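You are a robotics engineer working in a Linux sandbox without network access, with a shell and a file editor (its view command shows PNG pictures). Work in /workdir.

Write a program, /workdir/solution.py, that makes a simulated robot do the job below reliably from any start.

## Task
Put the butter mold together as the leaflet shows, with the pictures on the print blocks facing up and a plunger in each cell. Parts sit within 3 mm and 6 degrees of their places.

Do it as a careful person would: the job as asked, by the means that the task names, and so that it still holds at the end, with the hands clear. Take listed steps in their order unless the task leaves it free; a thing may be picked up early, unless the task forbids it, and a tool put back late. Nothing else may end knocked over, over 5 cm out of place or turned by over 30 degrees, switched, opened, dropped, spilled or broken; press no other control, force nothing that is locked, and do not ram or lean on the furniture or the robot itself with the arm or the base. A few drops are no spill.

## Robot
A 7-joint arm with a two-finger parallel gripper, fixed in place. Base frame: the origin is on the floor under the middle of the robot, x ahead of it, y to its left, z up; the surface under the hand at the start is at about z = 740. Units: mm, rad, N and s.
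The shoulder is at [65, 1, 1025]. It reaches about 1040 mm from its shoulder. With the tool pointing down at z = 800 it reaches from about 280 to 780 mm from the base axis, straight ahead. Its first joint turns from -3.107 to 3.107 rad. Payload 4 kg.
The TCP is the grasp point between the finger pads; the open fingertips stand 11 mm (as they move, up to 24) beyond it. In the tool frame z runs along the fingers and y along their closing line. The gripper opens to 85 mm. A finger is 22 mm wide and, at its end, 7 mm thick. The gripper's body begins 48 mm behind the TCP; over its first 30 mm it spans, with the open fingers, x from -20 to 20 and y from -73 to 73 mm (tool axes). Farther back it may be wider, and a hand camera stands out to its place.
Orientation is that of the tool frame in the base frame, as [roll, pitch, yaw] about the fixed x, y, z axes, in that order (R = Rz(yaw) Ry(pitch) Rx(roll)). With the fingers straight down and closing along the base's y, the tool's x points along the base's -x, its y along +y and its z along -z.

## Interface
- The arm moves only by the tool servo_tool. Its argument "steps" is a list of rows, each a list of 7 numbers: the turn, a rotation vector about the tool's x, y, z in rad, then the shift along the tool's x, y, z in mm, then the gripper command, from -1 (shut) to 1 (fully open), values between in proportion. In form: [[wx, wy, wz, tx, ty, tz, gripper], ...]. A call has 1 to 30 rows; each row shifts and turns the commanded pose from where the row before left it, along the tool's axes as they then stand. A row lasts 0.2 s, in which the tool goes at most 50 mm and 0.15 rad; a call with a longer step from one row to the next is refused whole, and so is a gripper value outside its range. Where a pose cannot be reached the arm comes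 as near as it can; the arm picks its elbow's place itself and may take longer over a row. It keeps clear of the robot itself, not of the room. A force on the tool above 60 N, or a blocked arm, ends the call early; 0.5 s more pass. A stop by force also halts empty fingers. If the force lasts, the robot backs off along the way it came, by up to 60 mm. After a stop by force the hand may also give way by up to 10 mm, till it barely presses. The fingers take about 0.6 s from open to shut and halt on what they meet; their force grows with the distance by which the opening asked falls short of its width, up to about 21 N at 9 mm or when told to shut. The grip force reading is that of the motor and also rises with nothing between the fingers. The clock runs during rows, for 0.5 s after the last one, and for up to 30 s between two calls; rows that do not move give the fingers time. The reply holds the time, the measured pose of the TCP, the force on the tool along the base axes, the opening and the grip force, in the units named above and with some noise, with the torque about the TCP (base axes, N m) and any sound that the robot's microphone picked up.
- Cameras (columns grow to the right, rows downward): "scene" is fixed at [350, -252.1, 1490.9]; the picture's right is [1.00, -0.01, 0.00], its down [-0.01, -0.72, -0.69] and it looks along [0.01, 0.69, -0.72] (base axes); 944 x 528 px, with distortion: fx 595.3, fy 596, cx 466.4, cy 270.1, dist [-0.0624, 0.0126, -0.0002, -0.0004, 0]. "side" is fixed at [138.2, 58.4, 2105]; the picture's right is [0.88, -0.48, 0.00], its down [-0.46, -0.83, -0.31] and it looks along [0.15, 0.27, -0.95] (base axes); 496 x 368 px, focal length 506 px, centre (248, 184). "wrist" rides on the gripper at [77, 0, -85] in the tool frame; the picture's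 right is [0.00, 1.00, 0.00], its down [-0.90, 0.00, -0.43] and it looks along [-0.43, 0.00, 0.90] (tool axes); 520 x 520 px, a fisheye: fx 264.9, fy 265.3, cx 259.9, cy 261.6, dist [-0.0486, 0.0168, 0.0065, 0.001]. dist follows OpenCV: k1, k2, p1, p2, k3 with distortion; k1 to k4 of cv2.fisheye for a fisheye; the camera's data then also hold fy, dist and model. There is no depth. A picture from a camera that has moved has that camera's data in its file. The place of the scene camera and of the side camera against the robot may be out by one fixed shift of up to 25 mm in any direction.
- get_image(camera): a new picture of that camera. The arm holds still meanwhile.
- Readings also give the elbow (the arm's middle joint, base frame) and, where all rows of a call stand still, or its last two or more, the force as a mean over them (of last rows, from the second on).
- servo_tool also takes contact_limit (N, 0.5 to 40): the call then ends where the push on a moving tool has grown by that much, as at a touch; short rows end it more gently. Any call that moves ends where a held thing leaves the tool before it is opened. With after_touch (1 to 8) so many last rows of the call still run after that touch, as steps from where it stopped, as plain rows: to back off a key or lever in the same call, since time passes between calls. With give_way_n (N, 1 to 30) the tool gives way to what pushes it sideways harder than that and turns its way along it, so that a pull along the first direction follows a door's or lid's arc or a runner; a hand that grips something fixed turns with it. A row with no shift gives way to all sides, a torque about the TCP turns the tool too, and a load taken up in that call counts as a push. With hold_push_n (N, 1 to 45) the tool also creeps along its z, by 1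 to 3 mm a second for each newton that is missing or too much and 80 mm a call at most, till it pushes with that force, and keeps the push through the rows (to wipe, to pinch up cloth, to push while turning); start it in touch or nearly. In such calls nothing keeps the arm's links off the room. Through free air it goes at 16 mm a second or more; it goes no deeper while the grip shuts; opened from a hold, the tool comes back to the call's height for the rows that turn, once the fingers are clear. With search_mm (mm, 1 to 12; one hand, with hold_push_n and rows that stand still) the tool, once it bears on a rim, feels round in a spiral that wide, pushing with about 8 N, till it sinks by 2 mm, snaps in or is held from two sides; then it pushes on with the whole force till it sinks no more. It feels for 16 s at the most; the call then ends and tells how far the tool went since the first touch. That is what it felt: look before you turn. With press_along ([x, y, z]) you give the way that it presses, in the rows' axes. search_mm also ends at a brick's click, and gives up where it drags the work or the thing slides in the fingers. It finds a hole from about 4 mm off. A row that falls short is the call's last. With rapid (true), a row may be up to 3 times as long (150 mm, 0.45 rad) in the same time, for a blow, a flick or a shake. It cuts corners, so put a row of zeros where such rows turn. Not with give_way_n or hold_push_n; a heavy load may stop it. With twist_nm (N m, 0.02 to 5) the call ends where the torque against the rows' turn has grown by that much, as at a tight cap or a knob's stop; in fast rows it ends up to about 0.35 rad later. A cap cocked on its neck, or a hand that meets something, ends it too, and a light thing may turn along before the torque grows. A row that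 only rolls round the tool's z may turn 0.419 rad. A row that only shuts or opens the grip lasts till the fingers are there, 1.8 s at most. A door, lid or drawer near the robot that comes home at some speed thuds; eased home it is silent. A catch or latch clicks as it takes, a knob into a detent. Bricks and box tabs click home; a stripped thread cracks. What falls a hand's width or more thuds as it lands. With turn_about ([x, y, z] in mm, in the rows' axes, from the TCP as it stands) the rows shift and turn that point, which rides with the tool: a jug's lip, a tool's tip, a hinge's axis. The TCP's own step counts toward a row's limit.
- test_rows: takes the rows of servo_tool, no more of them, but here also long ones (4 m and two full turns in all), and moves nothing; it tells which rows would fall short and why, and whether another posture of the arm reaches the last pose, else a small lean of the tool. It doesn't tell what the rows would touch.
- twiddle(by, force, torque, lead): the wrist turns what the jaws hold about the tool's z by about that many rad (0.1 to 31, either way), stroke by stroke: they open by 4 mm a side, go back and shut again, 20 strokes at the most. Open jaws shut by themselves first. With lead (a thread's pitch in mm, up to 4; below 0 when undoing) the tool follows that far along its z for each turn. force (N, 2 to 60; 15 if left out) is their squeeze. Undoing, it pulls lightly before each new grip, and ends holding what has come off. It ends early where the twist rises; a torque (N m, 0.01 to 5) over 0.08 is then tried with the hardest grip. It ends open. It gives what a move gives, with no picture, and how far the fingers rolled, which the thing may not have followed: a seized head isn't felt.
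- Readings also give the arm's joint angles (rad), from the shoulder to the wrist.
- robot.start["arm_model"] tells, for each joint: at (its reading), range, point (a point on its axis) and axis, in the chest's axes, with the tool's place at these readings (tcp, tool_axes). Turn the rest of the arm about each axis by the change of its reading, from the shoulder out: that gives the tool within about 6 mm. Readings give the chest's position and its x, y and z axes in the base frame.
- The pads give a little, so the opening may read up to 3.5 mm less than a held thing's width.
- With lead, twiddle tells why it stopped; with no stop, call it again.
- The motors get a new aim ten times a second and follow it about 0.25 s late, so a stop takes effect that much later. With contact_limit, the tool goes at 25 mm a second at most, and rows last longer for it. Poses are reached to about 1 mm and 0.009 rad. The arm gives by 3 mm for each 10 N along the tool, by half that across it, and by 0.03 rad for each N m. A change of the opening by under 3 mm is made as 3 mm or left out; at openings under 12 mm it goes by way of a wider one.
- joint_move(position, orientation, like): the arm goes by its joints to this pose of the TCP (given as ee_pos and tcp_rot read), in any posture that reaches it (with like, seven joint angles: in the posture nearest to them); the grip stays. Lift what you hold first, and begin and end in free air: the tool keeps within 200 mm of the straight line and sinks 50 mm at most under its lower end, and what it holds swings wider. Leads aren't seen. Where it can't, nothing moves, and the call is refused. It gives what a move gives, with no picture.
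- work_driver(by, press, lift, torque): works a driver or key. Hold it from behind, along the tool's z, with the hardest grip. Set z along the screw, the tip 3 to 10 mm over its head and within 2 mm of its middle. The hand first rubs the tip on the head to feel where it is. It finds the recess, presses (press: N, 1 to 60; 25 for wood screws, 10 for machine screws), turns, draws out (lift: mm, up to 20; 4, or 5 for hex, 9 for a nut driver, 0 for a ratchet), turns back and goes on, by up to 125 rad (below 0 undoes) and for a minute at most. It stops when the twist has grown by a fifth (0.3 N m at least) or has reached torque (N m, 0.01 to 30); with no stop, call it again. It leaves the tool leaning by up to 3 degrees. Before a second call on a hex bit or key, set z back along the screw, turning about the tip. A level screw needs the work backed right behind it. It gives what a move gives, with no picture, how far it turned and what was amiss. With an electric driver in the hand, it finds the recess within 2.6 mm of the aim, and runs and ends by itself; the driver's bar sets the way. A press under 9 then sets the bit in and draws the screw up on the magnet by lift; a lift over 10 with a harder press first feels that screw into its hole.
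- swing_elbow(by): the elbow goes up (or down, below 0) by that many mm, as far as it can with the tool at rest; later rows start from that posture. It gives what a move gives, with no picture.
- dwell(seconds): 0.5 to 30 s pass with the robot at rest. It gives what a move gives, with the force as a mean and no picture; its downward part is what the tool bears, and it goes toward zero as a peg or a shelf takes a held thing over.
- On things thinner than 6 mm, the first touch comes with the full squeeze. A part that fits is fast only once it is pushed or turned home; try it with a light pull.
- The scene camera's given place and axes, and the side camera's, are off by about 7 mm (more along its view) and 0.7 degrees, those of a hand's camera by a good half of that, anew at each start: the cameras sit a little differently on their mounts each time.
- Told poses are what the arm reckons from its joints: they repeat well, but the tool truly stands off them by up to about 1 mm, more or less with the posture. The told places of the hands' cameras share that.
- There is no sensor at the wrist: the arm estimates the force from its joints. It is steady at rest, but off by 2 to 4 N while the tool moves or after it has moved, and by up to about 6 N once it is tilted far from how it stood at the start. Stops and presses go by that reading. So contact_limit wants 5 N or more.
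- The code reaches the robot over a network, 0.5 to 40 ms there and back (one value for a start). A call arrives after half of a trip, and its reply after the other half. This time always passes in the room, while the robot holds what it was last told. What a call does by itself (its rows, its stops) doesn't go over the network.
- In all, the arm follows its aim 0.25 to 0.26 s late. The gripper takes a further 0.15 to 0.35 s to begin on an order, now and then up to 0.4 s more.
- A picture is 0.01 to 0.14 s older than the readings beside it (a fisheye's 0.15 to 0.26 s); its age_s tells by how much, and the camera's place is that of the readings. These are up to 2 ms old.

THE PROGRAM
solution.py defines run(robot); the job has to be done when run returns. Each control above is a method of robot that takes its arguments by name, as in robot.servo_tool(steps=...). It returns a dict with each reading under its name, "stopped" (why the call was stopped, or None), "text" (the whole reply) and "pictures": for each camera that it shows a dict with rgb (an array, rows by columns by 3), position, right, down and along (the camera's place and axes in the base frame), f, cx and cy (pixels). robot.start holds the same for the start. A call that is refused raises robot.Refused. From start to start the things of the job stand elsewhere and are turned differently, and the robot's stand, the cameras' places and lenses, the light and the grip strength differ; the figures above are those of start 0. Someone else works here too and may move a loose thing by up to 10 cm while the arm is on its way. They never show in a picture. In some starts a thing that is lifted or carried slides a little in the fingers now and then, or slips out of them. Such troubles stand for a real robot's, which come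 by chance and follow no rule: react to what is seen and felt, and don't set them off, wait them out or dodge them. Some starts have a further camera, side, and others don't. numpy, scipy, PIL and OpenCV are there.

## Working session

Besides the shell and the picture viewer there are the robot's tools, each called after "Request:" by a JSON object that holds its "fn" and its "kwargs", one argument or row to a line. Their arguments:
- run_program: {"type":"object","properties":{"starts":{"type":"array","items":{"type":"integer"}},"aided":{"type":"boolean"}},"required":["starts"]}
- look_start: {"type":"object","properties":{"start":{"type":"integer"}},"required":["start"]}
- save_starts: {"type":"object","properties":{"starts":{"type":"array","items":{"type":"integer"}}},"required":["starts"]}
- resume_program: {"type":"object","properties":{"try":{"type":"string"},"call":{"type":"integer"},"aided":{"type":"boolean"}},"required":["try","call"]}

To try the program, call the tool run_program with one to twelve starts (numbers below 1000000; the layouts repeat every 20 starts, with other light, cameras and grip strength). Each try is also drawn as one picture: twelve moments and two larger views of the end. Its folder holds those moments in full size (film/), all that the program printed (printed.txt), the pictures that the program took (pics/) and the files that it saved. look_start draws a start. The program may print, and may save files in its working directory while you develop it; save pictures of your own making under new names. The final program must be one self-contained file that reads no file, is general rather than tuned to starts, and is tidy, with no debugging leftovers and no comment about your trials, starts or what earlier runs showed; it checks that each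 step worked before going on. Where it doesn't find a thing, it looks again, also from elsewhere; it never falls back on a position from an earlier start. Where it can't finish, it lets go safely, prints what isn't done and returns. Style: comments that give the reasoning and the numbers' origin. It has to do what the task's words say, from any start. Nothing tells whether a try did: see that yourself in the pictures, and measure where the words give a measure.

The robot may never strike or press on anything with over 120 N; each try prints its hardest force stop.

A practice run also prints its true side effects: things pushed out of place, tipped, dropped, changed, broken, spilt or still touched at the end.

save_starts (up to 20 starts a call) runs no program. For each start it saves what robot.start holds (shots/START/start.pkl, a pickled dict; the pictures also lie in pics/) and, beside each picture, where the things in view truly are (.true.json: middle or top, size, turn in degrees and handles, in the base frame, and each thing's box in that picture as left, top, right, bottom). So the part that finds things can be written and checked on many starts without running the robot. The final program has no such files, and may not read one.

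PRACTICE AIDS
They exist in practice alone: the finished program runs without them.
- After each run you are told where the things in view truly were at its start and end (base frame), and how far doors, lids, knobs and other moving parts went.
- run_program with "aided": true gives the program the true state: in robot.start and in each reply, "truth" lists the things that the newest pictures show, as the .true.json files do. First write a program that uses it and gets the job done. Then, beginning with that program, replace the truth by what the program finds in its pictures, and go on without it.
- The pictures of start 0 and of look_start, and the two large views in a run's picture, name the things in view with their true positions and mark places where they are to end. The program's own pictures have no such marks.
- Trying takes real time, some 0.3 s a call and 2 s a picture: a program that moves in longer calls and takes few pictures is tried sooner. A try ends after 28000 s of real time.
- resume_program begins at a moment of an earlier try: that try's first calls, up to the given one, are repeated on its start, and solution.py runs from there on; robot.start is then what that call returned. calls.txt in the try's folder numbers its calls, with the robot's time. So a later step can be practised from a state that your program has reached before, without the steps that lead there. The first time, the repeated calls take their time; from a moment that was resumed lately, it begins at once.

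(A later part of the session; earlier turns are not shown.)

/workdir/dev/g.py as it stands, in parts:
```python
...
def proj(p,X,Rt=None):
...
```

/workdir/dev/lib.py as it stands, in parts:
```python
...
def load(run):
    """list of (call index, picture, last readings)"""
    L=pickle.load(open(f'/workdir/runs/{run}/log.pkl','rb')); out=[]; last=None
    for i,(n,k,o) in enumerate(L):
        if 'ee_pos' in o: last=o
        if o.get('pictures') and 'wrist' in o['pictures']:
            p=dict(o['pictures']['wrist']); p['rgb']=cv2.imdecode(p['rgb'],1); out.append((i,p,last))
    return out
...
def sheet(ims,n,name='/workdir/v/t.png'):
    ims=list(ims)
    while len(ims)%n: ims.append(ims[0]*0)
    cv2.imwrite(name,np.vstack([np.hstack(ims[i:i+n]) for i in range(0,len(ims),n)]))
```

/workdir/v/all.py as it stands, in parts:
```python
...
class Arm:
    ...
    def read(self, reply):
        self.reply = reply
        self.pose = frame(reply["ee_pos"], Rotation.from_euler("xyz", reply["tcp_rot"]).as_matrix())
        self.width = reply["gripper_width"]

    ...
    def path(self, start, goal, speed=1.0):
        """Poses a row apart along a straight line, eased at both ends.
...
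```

View /workdir/v/t.png

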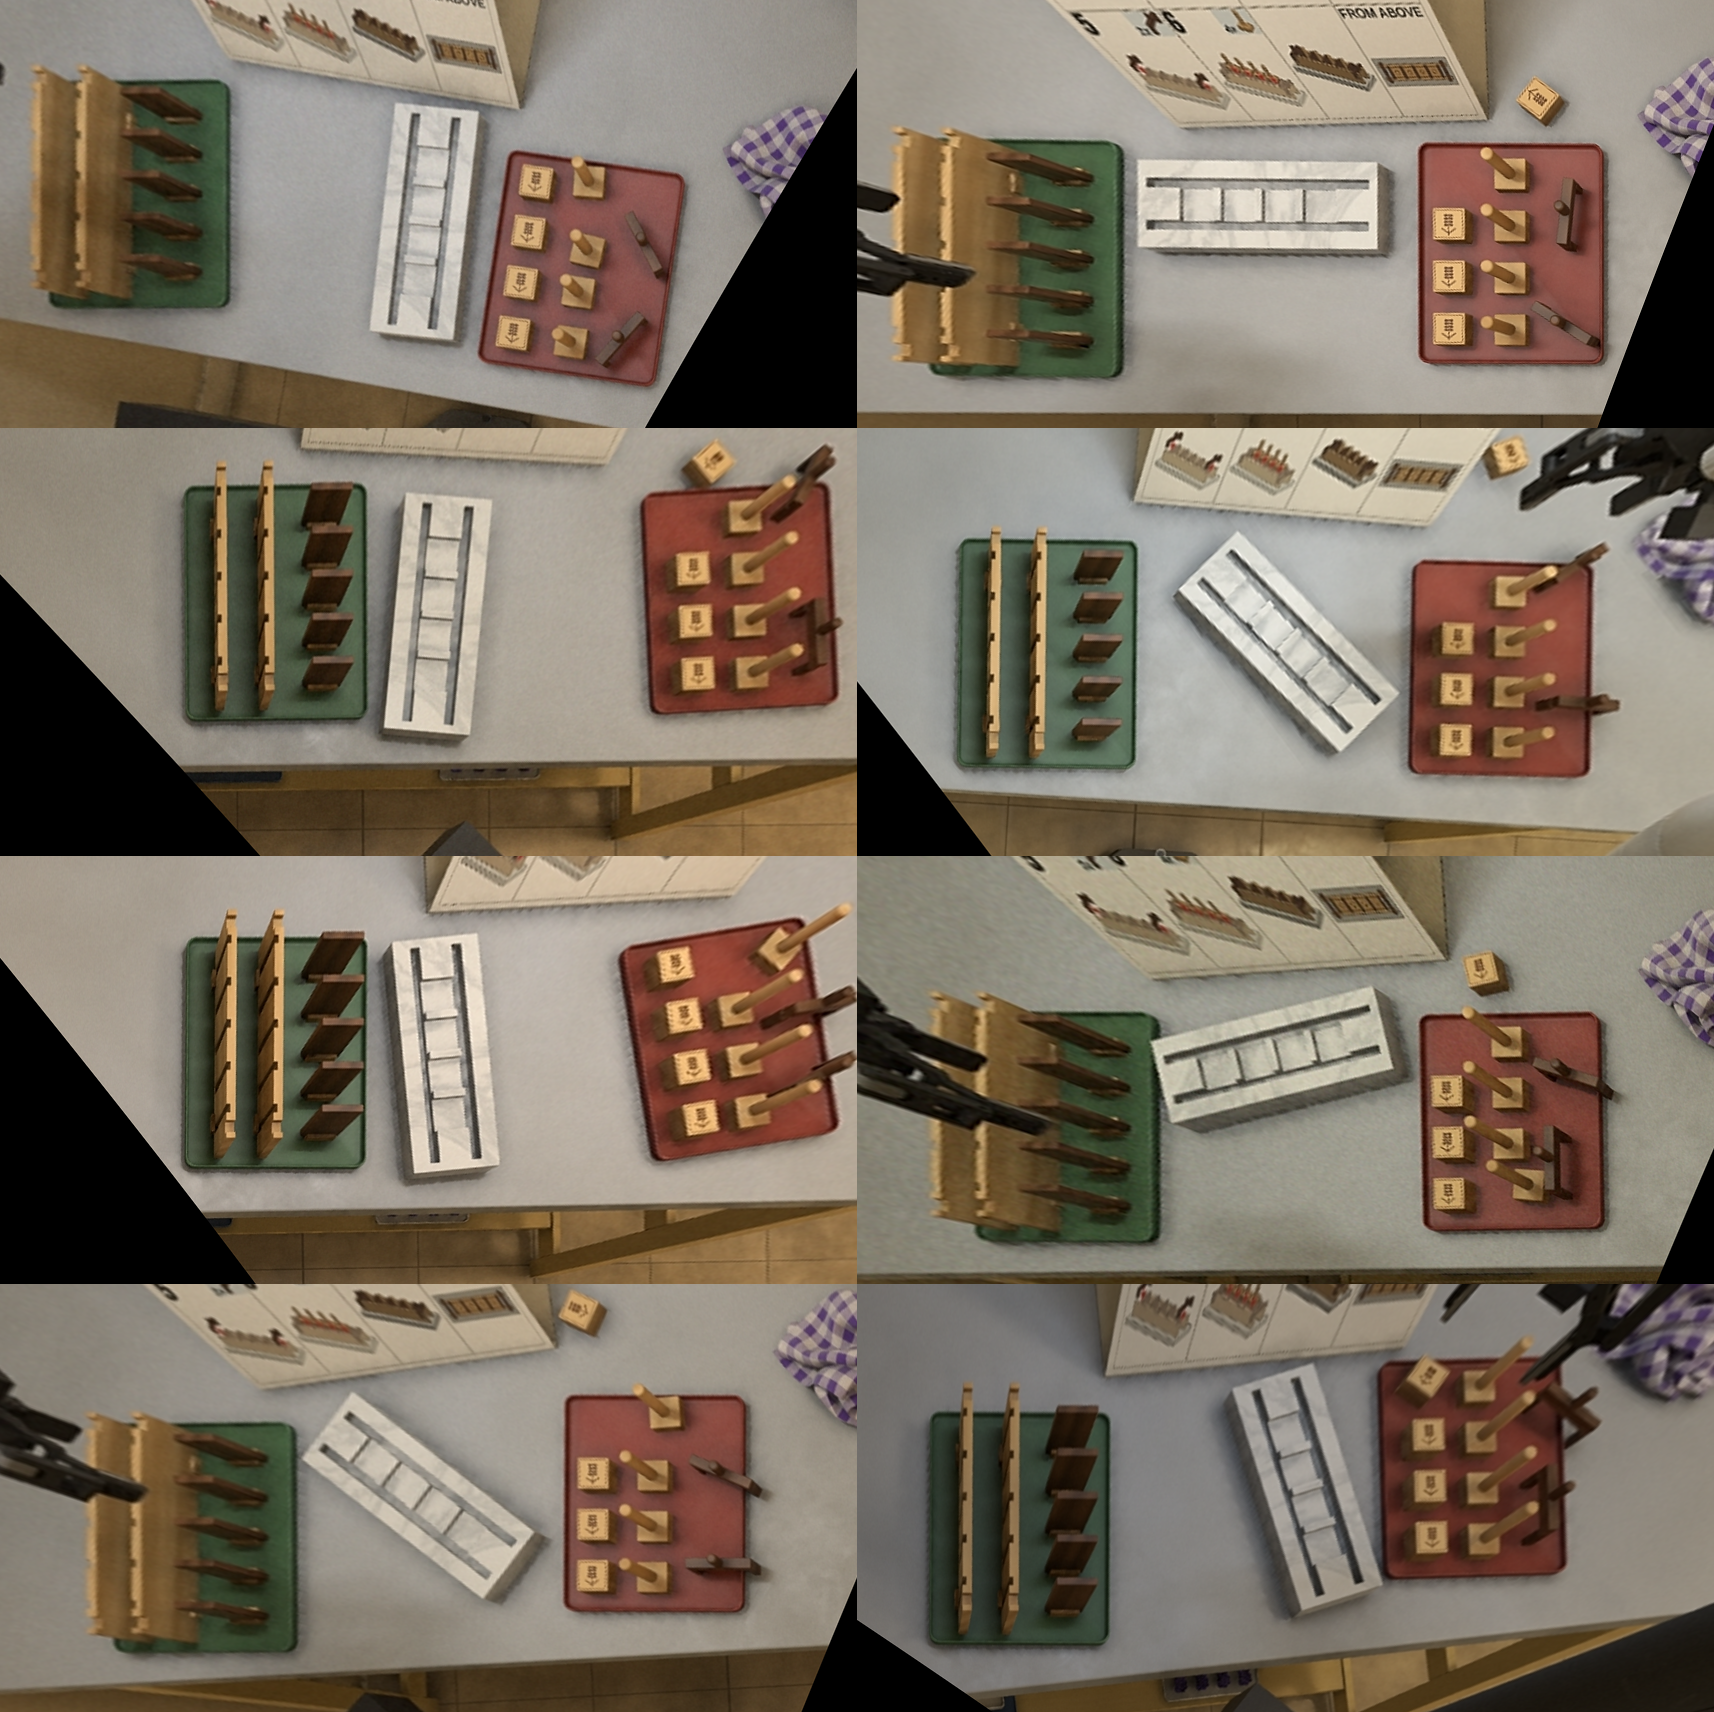

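```bash
cd /workdir; export OMP_NUM_THREADS=1 OPENBLAS_NUM_THREADS=1; python3 -c "
exec(open('dev/lib.py').read())
P=load('005_start12')
sheet([P[i][1]['rgb'][:,:,::-1] for i in (1,3,5,7,8,9)],3)
d=pickle.load(open('shots/9/start.pkl','rb')); cv2.imwrite('v/t2.png',cv2.resize(d['pictures']['scene']['rgb'][40:300,210:510,::-1],None,fx=4,fy=4,interpolation=cv2.INTER_CUBIC))
"
```

```text
(no output)
```

View /workdir/v/t.png

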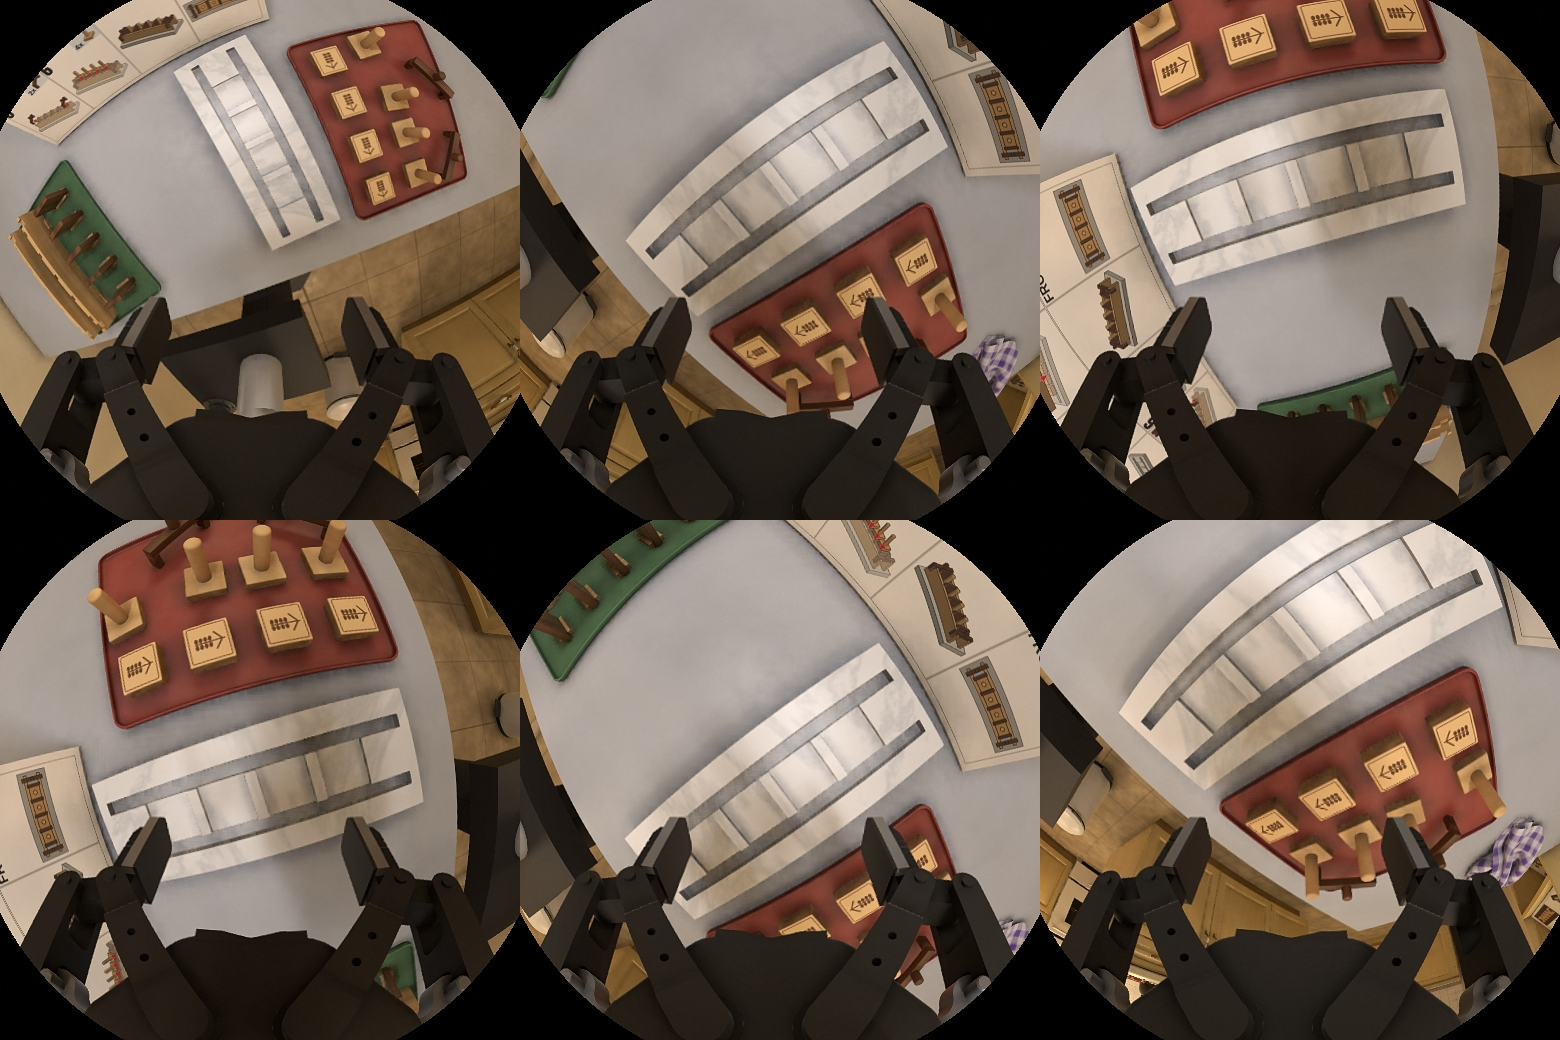

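View /workdir/v/t2.png

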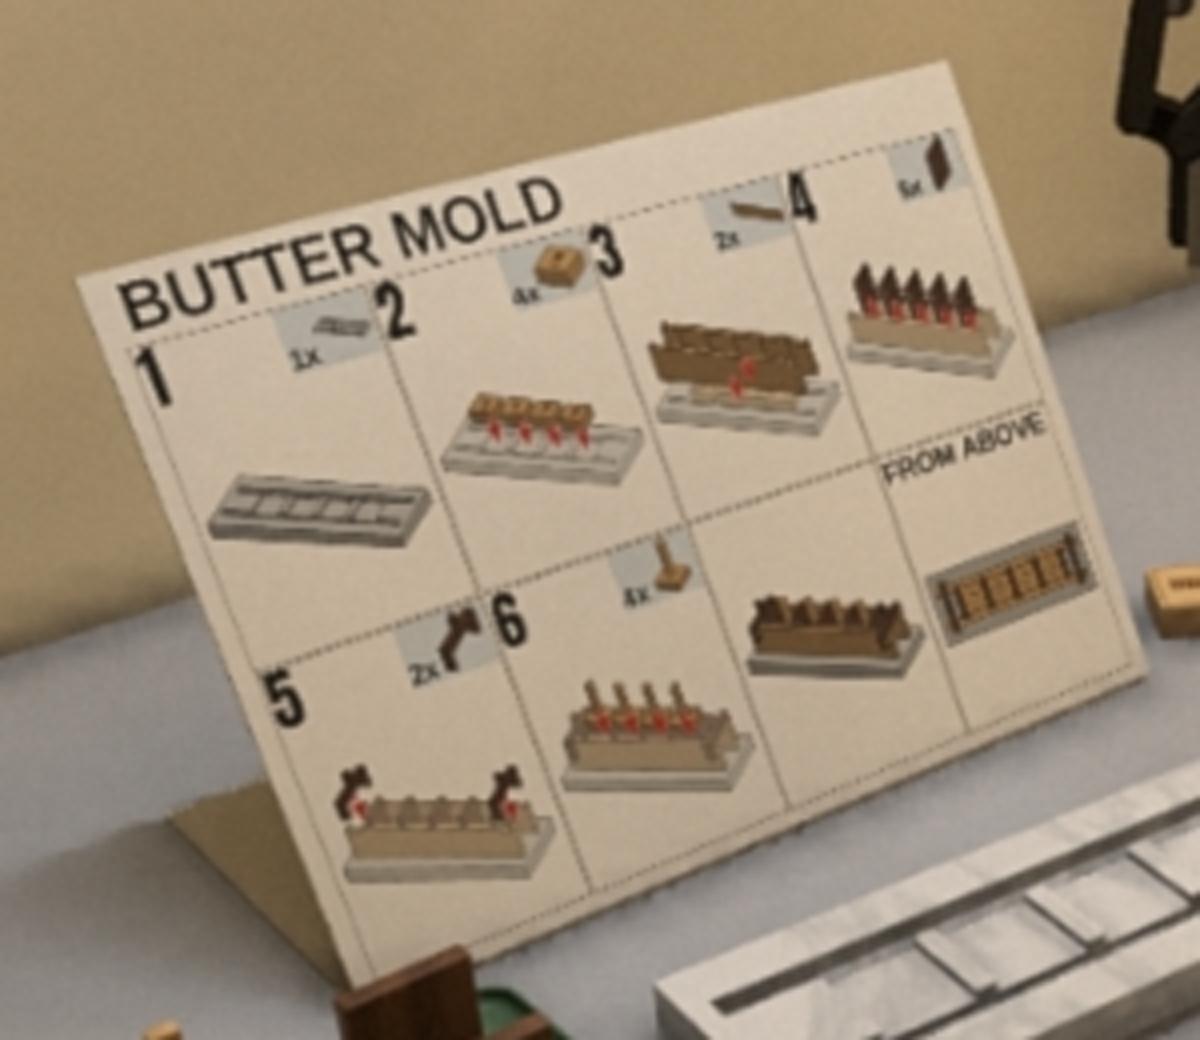

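```bash
cd /workdir; python3 -c "
import sys; sys.path.insert(0,'dev')
from g import *
from scipy.optimize import least_squares
D={0:((420,10),dict(TL=(232,52),TR=(1053,358),BR=(745,1030),BL=(42,650),FR=(955,818))),9:((210,40),dict(TL=(77,278),TR=(947,60),BR=(1150,675),FL=(168,815)))}
P={s:pickle.load(open(f'shots/{s}/start.pkl','rb'))['pictures']['scene'] for s in D}
def f(x):
    W,H,a,F=x[:4]; r=[]
    for i,(s,(o,c)) in enumerate(D.items()):
        px,py,yaw=x[4+3*i:7+3*i]; R=Rot.from_euler('z',yaw).as_matrix()
        for k,uv in c.items():
            X={'T':[0,H*np.sin(a),H*np.cos(a)],'B':[0,0,0],'F':[0,F,0]}[k[0]]+np.array([W/2*(1 if k[1]=='R' else -1),0,0])
            r+=list(proj(P[s],R@X+[px,py,741])-((np.array(uv)+.5)/4-.5+o))
    return r
r=least_squares(f,[400,300,.4,150,400,550,-.8,450,550,-.8]); print(r.x.round(3),np.round(r.fun,1))
"
```

```text
[ 4.29429e+02  3.07872e+02  5.11000e-01  1.92603e+02  4.40695e+02
  6.15843e+02 -7.25000e-01  4.61858e+02  5.77865e+02 -7.59000e-01] [-0.4 -1.   1.1 -0.6  0.   1.1 -1.1 -1.   0.1  0.2  1.2 -0.   0.   1.7
 -1.7  0.5  0.1 -0.3]
```

```bash
cd /workdir && ls -la . src dev runs && wc -l src/*.py dev/*.py && cat src/00_head.py src/10_geom.py src/20_vision.py
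```

```text
.:
total 48
drwxr-xr-x  9 agent agent 4096 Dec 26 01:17 .
drwxr-xr-x 22 root  root  4096 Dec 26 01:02 ..
drwxr-xr-x  2 agent agent 4096 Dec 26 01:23 dev
drwxr-xr-x  2 agent agent 4096 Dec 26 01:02 pics
drwxr-xr-x  8 agent agent 4096 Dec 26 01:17 runs
drwxr-xr-x 22 agent agent 4096 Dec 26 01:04 shots
-rw-r--r--  1 agent agent 9587 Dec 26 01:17 solution.py
drwxr-xr-x  2 agent agent 4096 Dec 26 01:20 src
drwxr-xr-x  3 agent agent 4096 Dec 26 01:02 start0
drwxr-xr-x  2 agent agent 4096 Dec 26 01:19 v

dev:
total 36
drwxr-xr-x 2 agent agent 4096 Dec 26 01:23 .
drwxr-xr-x 9 agent agent 4096 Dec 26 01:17 ..
-rw-r--r-- 1 agent agent 2123 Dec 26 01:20 cal.py
-rw-r--r-- 1 agent agent 1759 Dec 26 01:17 collect.py
-rw-r--r-- 1 agent agent  965 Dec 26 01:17 footer.py
-rw-r--r-- 1 agent agent 1445 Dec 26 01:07 g.py
-rw-r--r-- 1 agent agent 1936 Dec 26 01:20 lib.py
-rw-r--r-- 1 agent agent  458 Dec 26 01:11 plot.py
-rw-r--r-- 1 agent agent 2858 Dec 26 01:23 shape.py

runs:
total 32
drwxr-xr-x 8 agent agent 4096 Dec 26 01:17 .
drwxr-xr-x 9 agent agent 4096 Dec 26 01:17 ..
drwxr-xr-x 4 agent agent 4096 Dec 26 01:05 002_start0
drwxr-xr-x 4 agent agent 4096 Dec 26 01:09 003_start0
drwxr-xr-x 4 agent agent 4096 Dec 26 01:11 004_start0
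drwxr-xr-x 4 agent agent 4096 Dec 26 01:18 005_start0
drwxr-xr-x 4 agent agent 4096 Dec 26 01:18 005_start12
drwxr-xr-x 4 agent agent 4096 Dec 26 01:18 005_start5

src:
total 44
drwxr-xr-x 2 agent agent  4096 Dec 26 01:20 .
drwxr-xr-x 9 agent agent  4096 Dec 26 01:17 ..
-rw-r--r-- 1 agent agent    93 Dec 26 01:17 00_head.py
-rw-r--r-- 1 agent agent  2151 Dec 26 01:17 10_geom.py
-rw-r--r-- 1 agent agent 12697 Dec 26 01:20 20_vision.py
-rw-r--r-- 1 agent agent  1804 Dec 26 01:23 25_parts.py
-rw-r--r-- 1 agent agent  4619 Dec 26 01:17 30_arm.py
    5 src/00_head.py
   78 src/10_geom.py
  249 src/20_vision.py
   26 src/25_parts.py
   96 src/30_arm.py
   41 dev/cal.py
   38 dev/collect.py
   26 dev/footer.py
   29 dev/g.py
   35 dev/lib.py
    7 dev/plot.py
   46 dev/shape.py
  676 total
import itertools

import cv2
import numpy as np
from scipy.spatial.transform import Rotation


# ---------------------------------------------------------------- poses

def turn(rotvec):
    return cv2.Rodrigues(np.asarray(rotvec, float))[0]


def rotvec_of(R):
    return Rotation.from_matrix(R).as_rotvec()


def frame(p=(0, 0, 0), R=None):
    T = np.eye(4)
    T[:3, 3] = p
    if R is not None:
        T[:3, :3] = R
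    return T


def flat(x, y, z, yaw=0.0):
    """The pose of a thing that stands level."""
    return frame((x, y, z), turn((0, 0, yaw)))


def apply(T, points):
    return np.asarray(points, float) @ T[:3, :3].T + T[:3, 3]


def inverse(T):
    return frame(-T[:3, :3].T @ T[:3, 3], T[:3, :3].T)


def shifted(T, shift):
    """T moved along the axes of the frame that it is given in."""
    return frame(T[:3, 3] + shift, T[:3, :3])


def stepped(T, step):
    """T moved by step[:3] and turned by step[3:] in its own axes."""
    return T @ frame(step[:3], turn(step[3:]))


def yaw_of(T):
    return np.arctan2(T[1, 0], T[0, 0])


def tilt_of(T):
    return np.arccos(np.clip(T[2, 2], -1, 1))


def wrap(angle, period=2 * np.pi):
    return (angle + period / 2) % period - period / 2


def hand_pose(p, heading, lean=0.0):
    """Fingers down, the camera's side towards heading; lean swings the tips that way."""
    return frame(p, turn((0, 0, heading)) @ np.diag([1.0, -1, -1]) @ turn((0, lean, 0)))


def box(x0, x1, y0, y1, z0, z1):
    return [[min(x0, x1), min(y0, y1), z0], [max(x0, x1), max(y0, y1), z1]]


def box_distance(points, boxes):
    """Distance of each point from the nearest box, below zero inside it."""
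    gap = np.maximum(boxes[:, 0] - points[:, None], points[:, None] - boxes[:, 1])
    return (np.linalg.norm(np.maximum(gap, 0), axis=2) + np.minimum(gap.max(2), 0)).min(1)


def blocked(points, eye, boxes):
    """Which of the sight lines from the points to the eye pass through a box."""
    way = eye - points
    way[np.abs(way) < 1e-9] = 1e-9
    a = (boxes[:, 0] - points[:, None]) / way[:, None]
    b = (boxes[:, 1] - points[:, None]) / way[:, None]
    enter, leave = np.minimum(a, b).max(2), np.maximum(a, b).min(2)
    return ((leave > np.maximum(enter, 0)) & (enter < 1)).any(1)


# ---------------------------------------------------------------- shapes

class Shape:
    """A part as boxes and one upright round peg (radius, foot, top), with points on its edges.

    Its origin is the middle of its underside.
    """

    def __init__(self, name, boxes, peg=None, spacing=2.5):
        self.name, self.peg = name, peg
        self.boxes = np.array(boxes, float)
        self.solid = self.boxes
        if peg:
            r, foot, top = peg
            self.solid = np.concatenate([self.boxes, [box(-r, r, -r, r, foot, top)]])
        self.height = self.solid[:, 1, 2].max()
        self.half = self.solid[:, 1, :2].max(0)
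        found = [self.edge_points(b, axis, a, c, spacing)
                 for b in self.boxes for axis in range(3) for a in (0, 1) for c in (0, 1)]
        self.points, self.along, self.outward = (np.concatenate(x) for x in zip(*found))

    def edge_points(self, b, axis, side1, side2, spacing):
        """Points on one edge of a box, where it is an outer edge of the whole part too."""
        u, v = (axis + 1) % 3, (axis + 2) % 3
        length = b[1, axis] - b[0, axis]
        count = max(1, int((length - 2) / spacing))
        points = np.zeros((count, 3))
        points[:, axis] = b[0, axis] + 1 + (np.arange(count) + 0.5) * (length - 2) / count
        points[:, u], points[:, v] = b[side1, u], b[side2, v]
        du, dv = np.eye(3)[u] * (2 * side1 - 1), np.eye(3)[v] * (2 * side2 - 1)
        for probe in (du + dv, du - dv, dv - du):
            points = points[box_distance(points + 0.1 * probe, self.boxes) > 0]
        return points, np.tile(np.eye(3)[axis], (len(points), 1)), np.tile(du + dv, (len(points), 1))

    def outline(self, eye):
        """Points, directions and outward sides of all edges, the peg's as seen from eye."""
        if not self.peg:
            return self.points, self.along, self.outward
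        r, foot, top = self.peg
        towards = np.arctan2(eye[1], eye[0])
        aside = np.arccos(min(r / max(np.hypot(eye[0], eye[1]), 1e-6), 1))
        levels = np.arange(foot + 2, top - 2, 2.5)
        rim = towards + np.linspace(aside + 0.2, 2 * np.pi - aside - 0.2, 9)
        angles = np.concatenate([np.repeat([towards - aside, towards + aside], len(levels)), rim])
        radial = np.stack([np.cos(angles), np.sin(angles), 0 * angles], 1)
        on_rim = (np.arange(len(angles)) >= 2 * len(levels))[:, None]
        points = r * radial + np.outer(np.concatenate([levels, levels, np.full(len(rim), top)]), (0, 0, 1))
        along = np.where(on_rim, np.cross((0, 0, 1), radial), (0, 0, 1))
        return (np.vstack([self.points, points]), np.vstack([self.along, along]),
                np.vstack([self.outward, radial + on_rim * (0, 0, 1)]))

    def cover(self):
        """Boxes that hide what lies behind them; the peg as a cross that stays inside its outline."""
        if not self.peg:
            return self.boxes
        r, foot, top = self.peg
        return np.concatenate([self.boxes, [box(-a * r, a * r, -b * r, b * r, foot, top - 0.5)
                                            for a, b in ((0.92, 0.38), (0.7, 0.7), (0.38, 0.92))]])


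def fingertip(width):
    """How far the tips stand beyond the TCP: they swing on 57 mm links, from 11 mm open to 24 shut."""
    return 11 + 0.955 * (np.sqrt(57.15 ** 2 - (width / 2 - 4.9) ** 2) - 43.0)


def hand_boxes(width):
    """The hand at this opening in the tool frame, as measured in pictures. The first four are the fingers."""
    tip, w = fingertip(width), width / 2
    boxes = [box(-11, 11, s * w, s * (w + 7), tip - 40, tip) for s in (-1, 1)]
    boxes += [box(-9, 9, s * (w + 7), s * (w + 13), tip - 40, tip - 4) for s in (-1, 1)]
    boxes += [box(-20, 20, s * w, s * (w + 15), tip - 55, tip - 39) for s in (-1, 1)]
    boxes += [box(-14, 14, s * w, s * (w + 31), tip - 62, tip - 41) for s in (-1, 1)]
    knuckles = max(w + 31, 66)
    return np.array(boxes + [
        box(-20, 20, -w - 10, w + 10, -100, tip - 55), box(-20, 20, -20, 20, -100, -48),
        box(-14, 14, -knuckles, knuckles, -110, -55), box(-55, 42, -42, 42, -310, -78),
        box(42, 103, -17, 17, -125, -76), box(30, 78, -48, 48, -170, -130)], float)


# ---------------------------------------------------------------- pictures

class View:
    """One picture with its camera's pose; for the wrist camera also the hand's pose and opening."""

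    def __init__(self, picture, camera, tool=None, width=None):
        self.rgb, self.camera, self.tool, self.width = picture["rgb"], camera, tool, width
        self.focal = np.array([picture["f"], picture.get("fy", picture["f"])])
        self.centre = np.array([picture["cx"], picture["cy"]])
        self.dist = picture.get("dist", np.zeros(5))
        self.fisheye = picture.get("model") == "fisheye"
        self.smooth = cv2.GaussianBlur(self.rgb.astype(np.float32), (0, 0), 0.7)

    @property
    def eye(self):
        return self.camera[:3, 3]

    def project(self, points):
        c = (points - self.eye) @ self.camera[:3, :3]
        r, k = np.hypot(c[..., 0], c[..., 1]) + 1e-9, self.dist
        angle = np.arctan2(r, c[..., 2])
        if self.fisheye:
            a2 = np.minimum(angle, 1.3) ** 2
            radius = angle * (1 + a2 * (k[0] + a2 * (k[1] + a2 * (k[2] + a2 * k[3]))))
        else:
            t = np.tan(np.minimum(angle, 1.2))
            radius = t * (1 + k[0] * t ** 2 + k[1] * t ** 4)
        return self.centre + self.focal * c[..., :2] * (radius / r)[..., None]

    def inside(self, pixels, margin=6):
        size = np.array(self.rgb.shape[1::-1])
        ok = ((pixels > margin) & (pixels < size - 1 - margin)).all(-1)
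        if self.fisheye:
            # The fisheye's image circle has a radius of some 280 px.
            ok &= np.linalg.norm(pixels - self.centre, axis=-1) < 278 - margin
        return ok

    def sample(self, pixels, image=None):
        pixels = pixels.astype(np.float32)
        image = self.smooth if image is None else image
        return cv2.remap(image, pixels[..., 0], pixels[..., 1], cv2.INTER_LINEAR, borderMode=cv2.BORDER_REPLICATE)

    def shows(self, points, others=(), slack=1.0):
        """Which points are in the picture and hidden neither by the hand nor by the other things."""
        ok = self.inside(self.project(points))
        covers = [(T, shape.cover()) for shape, T in others]
        if self.tool is not None:
            covers.append((self.tool, hand_boxes(self.width)[:-2]))
        for T, boxes in covers:
            back = inverse(T)
            ok[ok] = ~blocked(apply(back, points[ok]), apply(back, self.eye), boxes + [[-slack], [slack]])
        return ok


class Edges:
    """The edges of a shape that one view shows, and the picture's contrast across each."""

    STEP = 0.5

    def __init__(self, shape, T, view, others, reach):
        eye = apply(inverse(T), view.eye)
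        points, along, outward = shape.outline(eye)
        seen = ~blocked(points + 0.05 * outward, eye, shape.cover())
        seen[seen] = view.shows(apply(T, points[seen]), others)
        points, along = points[seen], along[seen]
        pixels = view.project(apply(T, points))
        tangent = view.project(apply(T, points + along)) - pixels
        scale = np.linalg.norm(tangent, axis=1)
        keep = scale > 0.2
        self.view, self.points, self.pixels = view, points[keep], pixels[keep]
        tangent = tangent[keep] / scale[keep, None]
        self.normal = tangent[:, ::-1] * (-1, 1)
        self.offsets = np.arange(-reach, reach + 0.01, self.STEP)
        self.contrast = np.zeros((len(self.points), len(self.offsets)), np.float32)
        self.crowded = np.zeros(len(self.points), bool)
        if not len(self.points):
            return
        across = np.arange(-reach - self.STEP, reach + self.STEP + 0.01, self.STEP)
        lines = self.pixels[:, None] + across[None, :, None] * self.normal[:, None]
        colours = sum(view.sample(lines + side * tangent[:, None]) for side in (-1.2, 0, 1.2)) / 3
        self.contrast = np.linalg.norm(colours[:, 2:] - colours[:, :-2], axis=2) / np.sqrt(3)
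        # Two edges under 3.5 px apart blur into each other, so neither shows its true place.
        apart = self.pixels[None] - self.pixels[:, None]
        across_by = np.abs(np.einsum("ijk,ik->ij", apart, self.normal))
        along_by = np.abs(np.einsum("ijk,ik->ij", apart, tangent))
        offside = np.linalg.norm(np.cross(self.points[None] - self.points[:, None], along[keep][:, None]), axis=2)
        self.crowded = ((across_by < 3.5) & (along_by < 3) & (offside > 1.5)
                        & (np.abs(tangent @ tangent.T) > 0.9)).any(1)

    def moves(self, T, camera_step=None):
        """How far each edge moves across itself in the picture if the part stands at T."""
        points = apply(T, self.points)
        if camera_step is not None:
            camera = self.view.camera
            points = apply(camera @ inverse(stepped(camera, camera_step)), points)
        return ((self.view.project(points) - self.pixels) * self.normal).sum(1)

    def slopes(self, T):
        return np.stack([self.moves(stepped(T, step)) for step in np.eye(6) * 1e-3], 1) / 1e-3

    def peaks(self, spread):
        """The offset of the likeliest picture edge for each model edge, and its contrast."""
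        c = self.contrast
        summit = (c[:, 1:-1] >= c[:, :-2]) & (c[:, 1:-1] > c[:, 2:])
        score = summit * np.sqrt(c[:, 1:-1]) * np.exp(-0.5 * (self.offsets[1:-1] / spread) ** 2)
        best, rows = score.argmax(1) + 1, np.arange(len(c))
        left, middle, right = c[rows, best - 1], c[rows, best], c[rows, best + 1]
        fine = 0.5 * (left - right) / np.minimum(left - 2 * middle + right, -1e-6)
        return self.offsets[best] + self.STEP * np.clip(fine, -1, 1), middle * (score.max(1, initial=0) > 0)

    def weights(self, spread):
        offset, contrast = self.peaks(spread)
        weight = contrast ** 2 / (contrast ** 2 + 16) / (1 + (offset / (0.4 * spread)) ** 2) ** 2
        return offset, weight * np.where(self.crowded, 0.1, 1)


def snap(shape, T, views, others, shift, swing):
    """The level pose near T, within shift and swing, whose edges meet the most contrast."""
    reach = min(40, int(shift * 1.5 * max(v.focal[0] / np.linalg.norm(v.eye - T[:3, 3]) for v in views)) + 6)
    shifts = np.linspace(-shift, shift, 2 * min(int(shift / 0.7) + 1, 9) + 1)
    swings = np.linspace(-swing, swing, 2 * min(int(swing * shape.half.max() / 1.0) + 1, 7) + 1)
    trials = np.array(list(itertools.product(shifts, shifts, swings)))
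    scores = np.zeros(len(trials))
    for view in views:
        edges = Edges(shape, T, view, others, reach)
        some = np.arange(0, len(edges.points), len(edges.points) // 250 + 1)
        if len(some):
            contrast = np.sqrt(cv2.GaussianBlur(edges.contrast[some], (7, 1), 1.5))
            index = (trials @ edges.slopes(T)[some][:, [0, 1, 5]].T + reach) / Edges.STEP
            index = np.clip(np.rint(index).astype(int), 0, contrast.shape[1] - 1)
            scores += (contrast - contrast.mean(1, keepdims=True))[np.arange(len(some)), index].sum(1)
    x, y, yaw = trials[scores.argmax()]
    return stepped(T, (x, y, 0, 0, 0, yaw))


def fit(shape, T, views, others, doubt, prior=None, spreads=(2.5, 1.5, 1.0, 0.8)):
    """Lays the shape's edges onto those in the views.

    doubt says how far the pose may be from the prior along and about its own axes. Returns the
    pose and the share of the visible edges that then lie on a picture edge.
    """
    prior = T if prior is None else prior
    stiffness = np.diag(1 / np.asarray(doubt, float) ** 2)
    for spread in spreads:
        away = inverse(prior) @ T
        H, g = stiffness.copy(), -stiffness @ np.r_[away[:3, 3], rotvec_of(away[:3, :3])]
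        for view in views:
            edges = Edges(shape, T, view, others, int(2.5 * spread) + 1)
            if len(edges.points):
                offset, weight = edges.weights(spread)
                J = edges.slopes(T)
                # Neighbouring points err alike, so each counts as good to a whole pixel only.
                H += J.T @ (J * weight[:, None])
                g += J.T @ (offset * weight)
        T = stepped(T, np.linalg.solve(H, g))
    return T, agreement(shape, T, views, others)


def agreement(shape, T, views, others):
    hits = total = 0
    for view in views:
        edges = Edges(shape, T, view, others, 3)
        if len(edges.points):
            offset, contrast = edges.peaks(1.5)
            clear = ~edges.crowded
            hits += ((np.abs(offset) < 1.0) & (contrast > 2.5))[clear].sum()
            total += clear.sum()
    return hits / max(total, 25)
```

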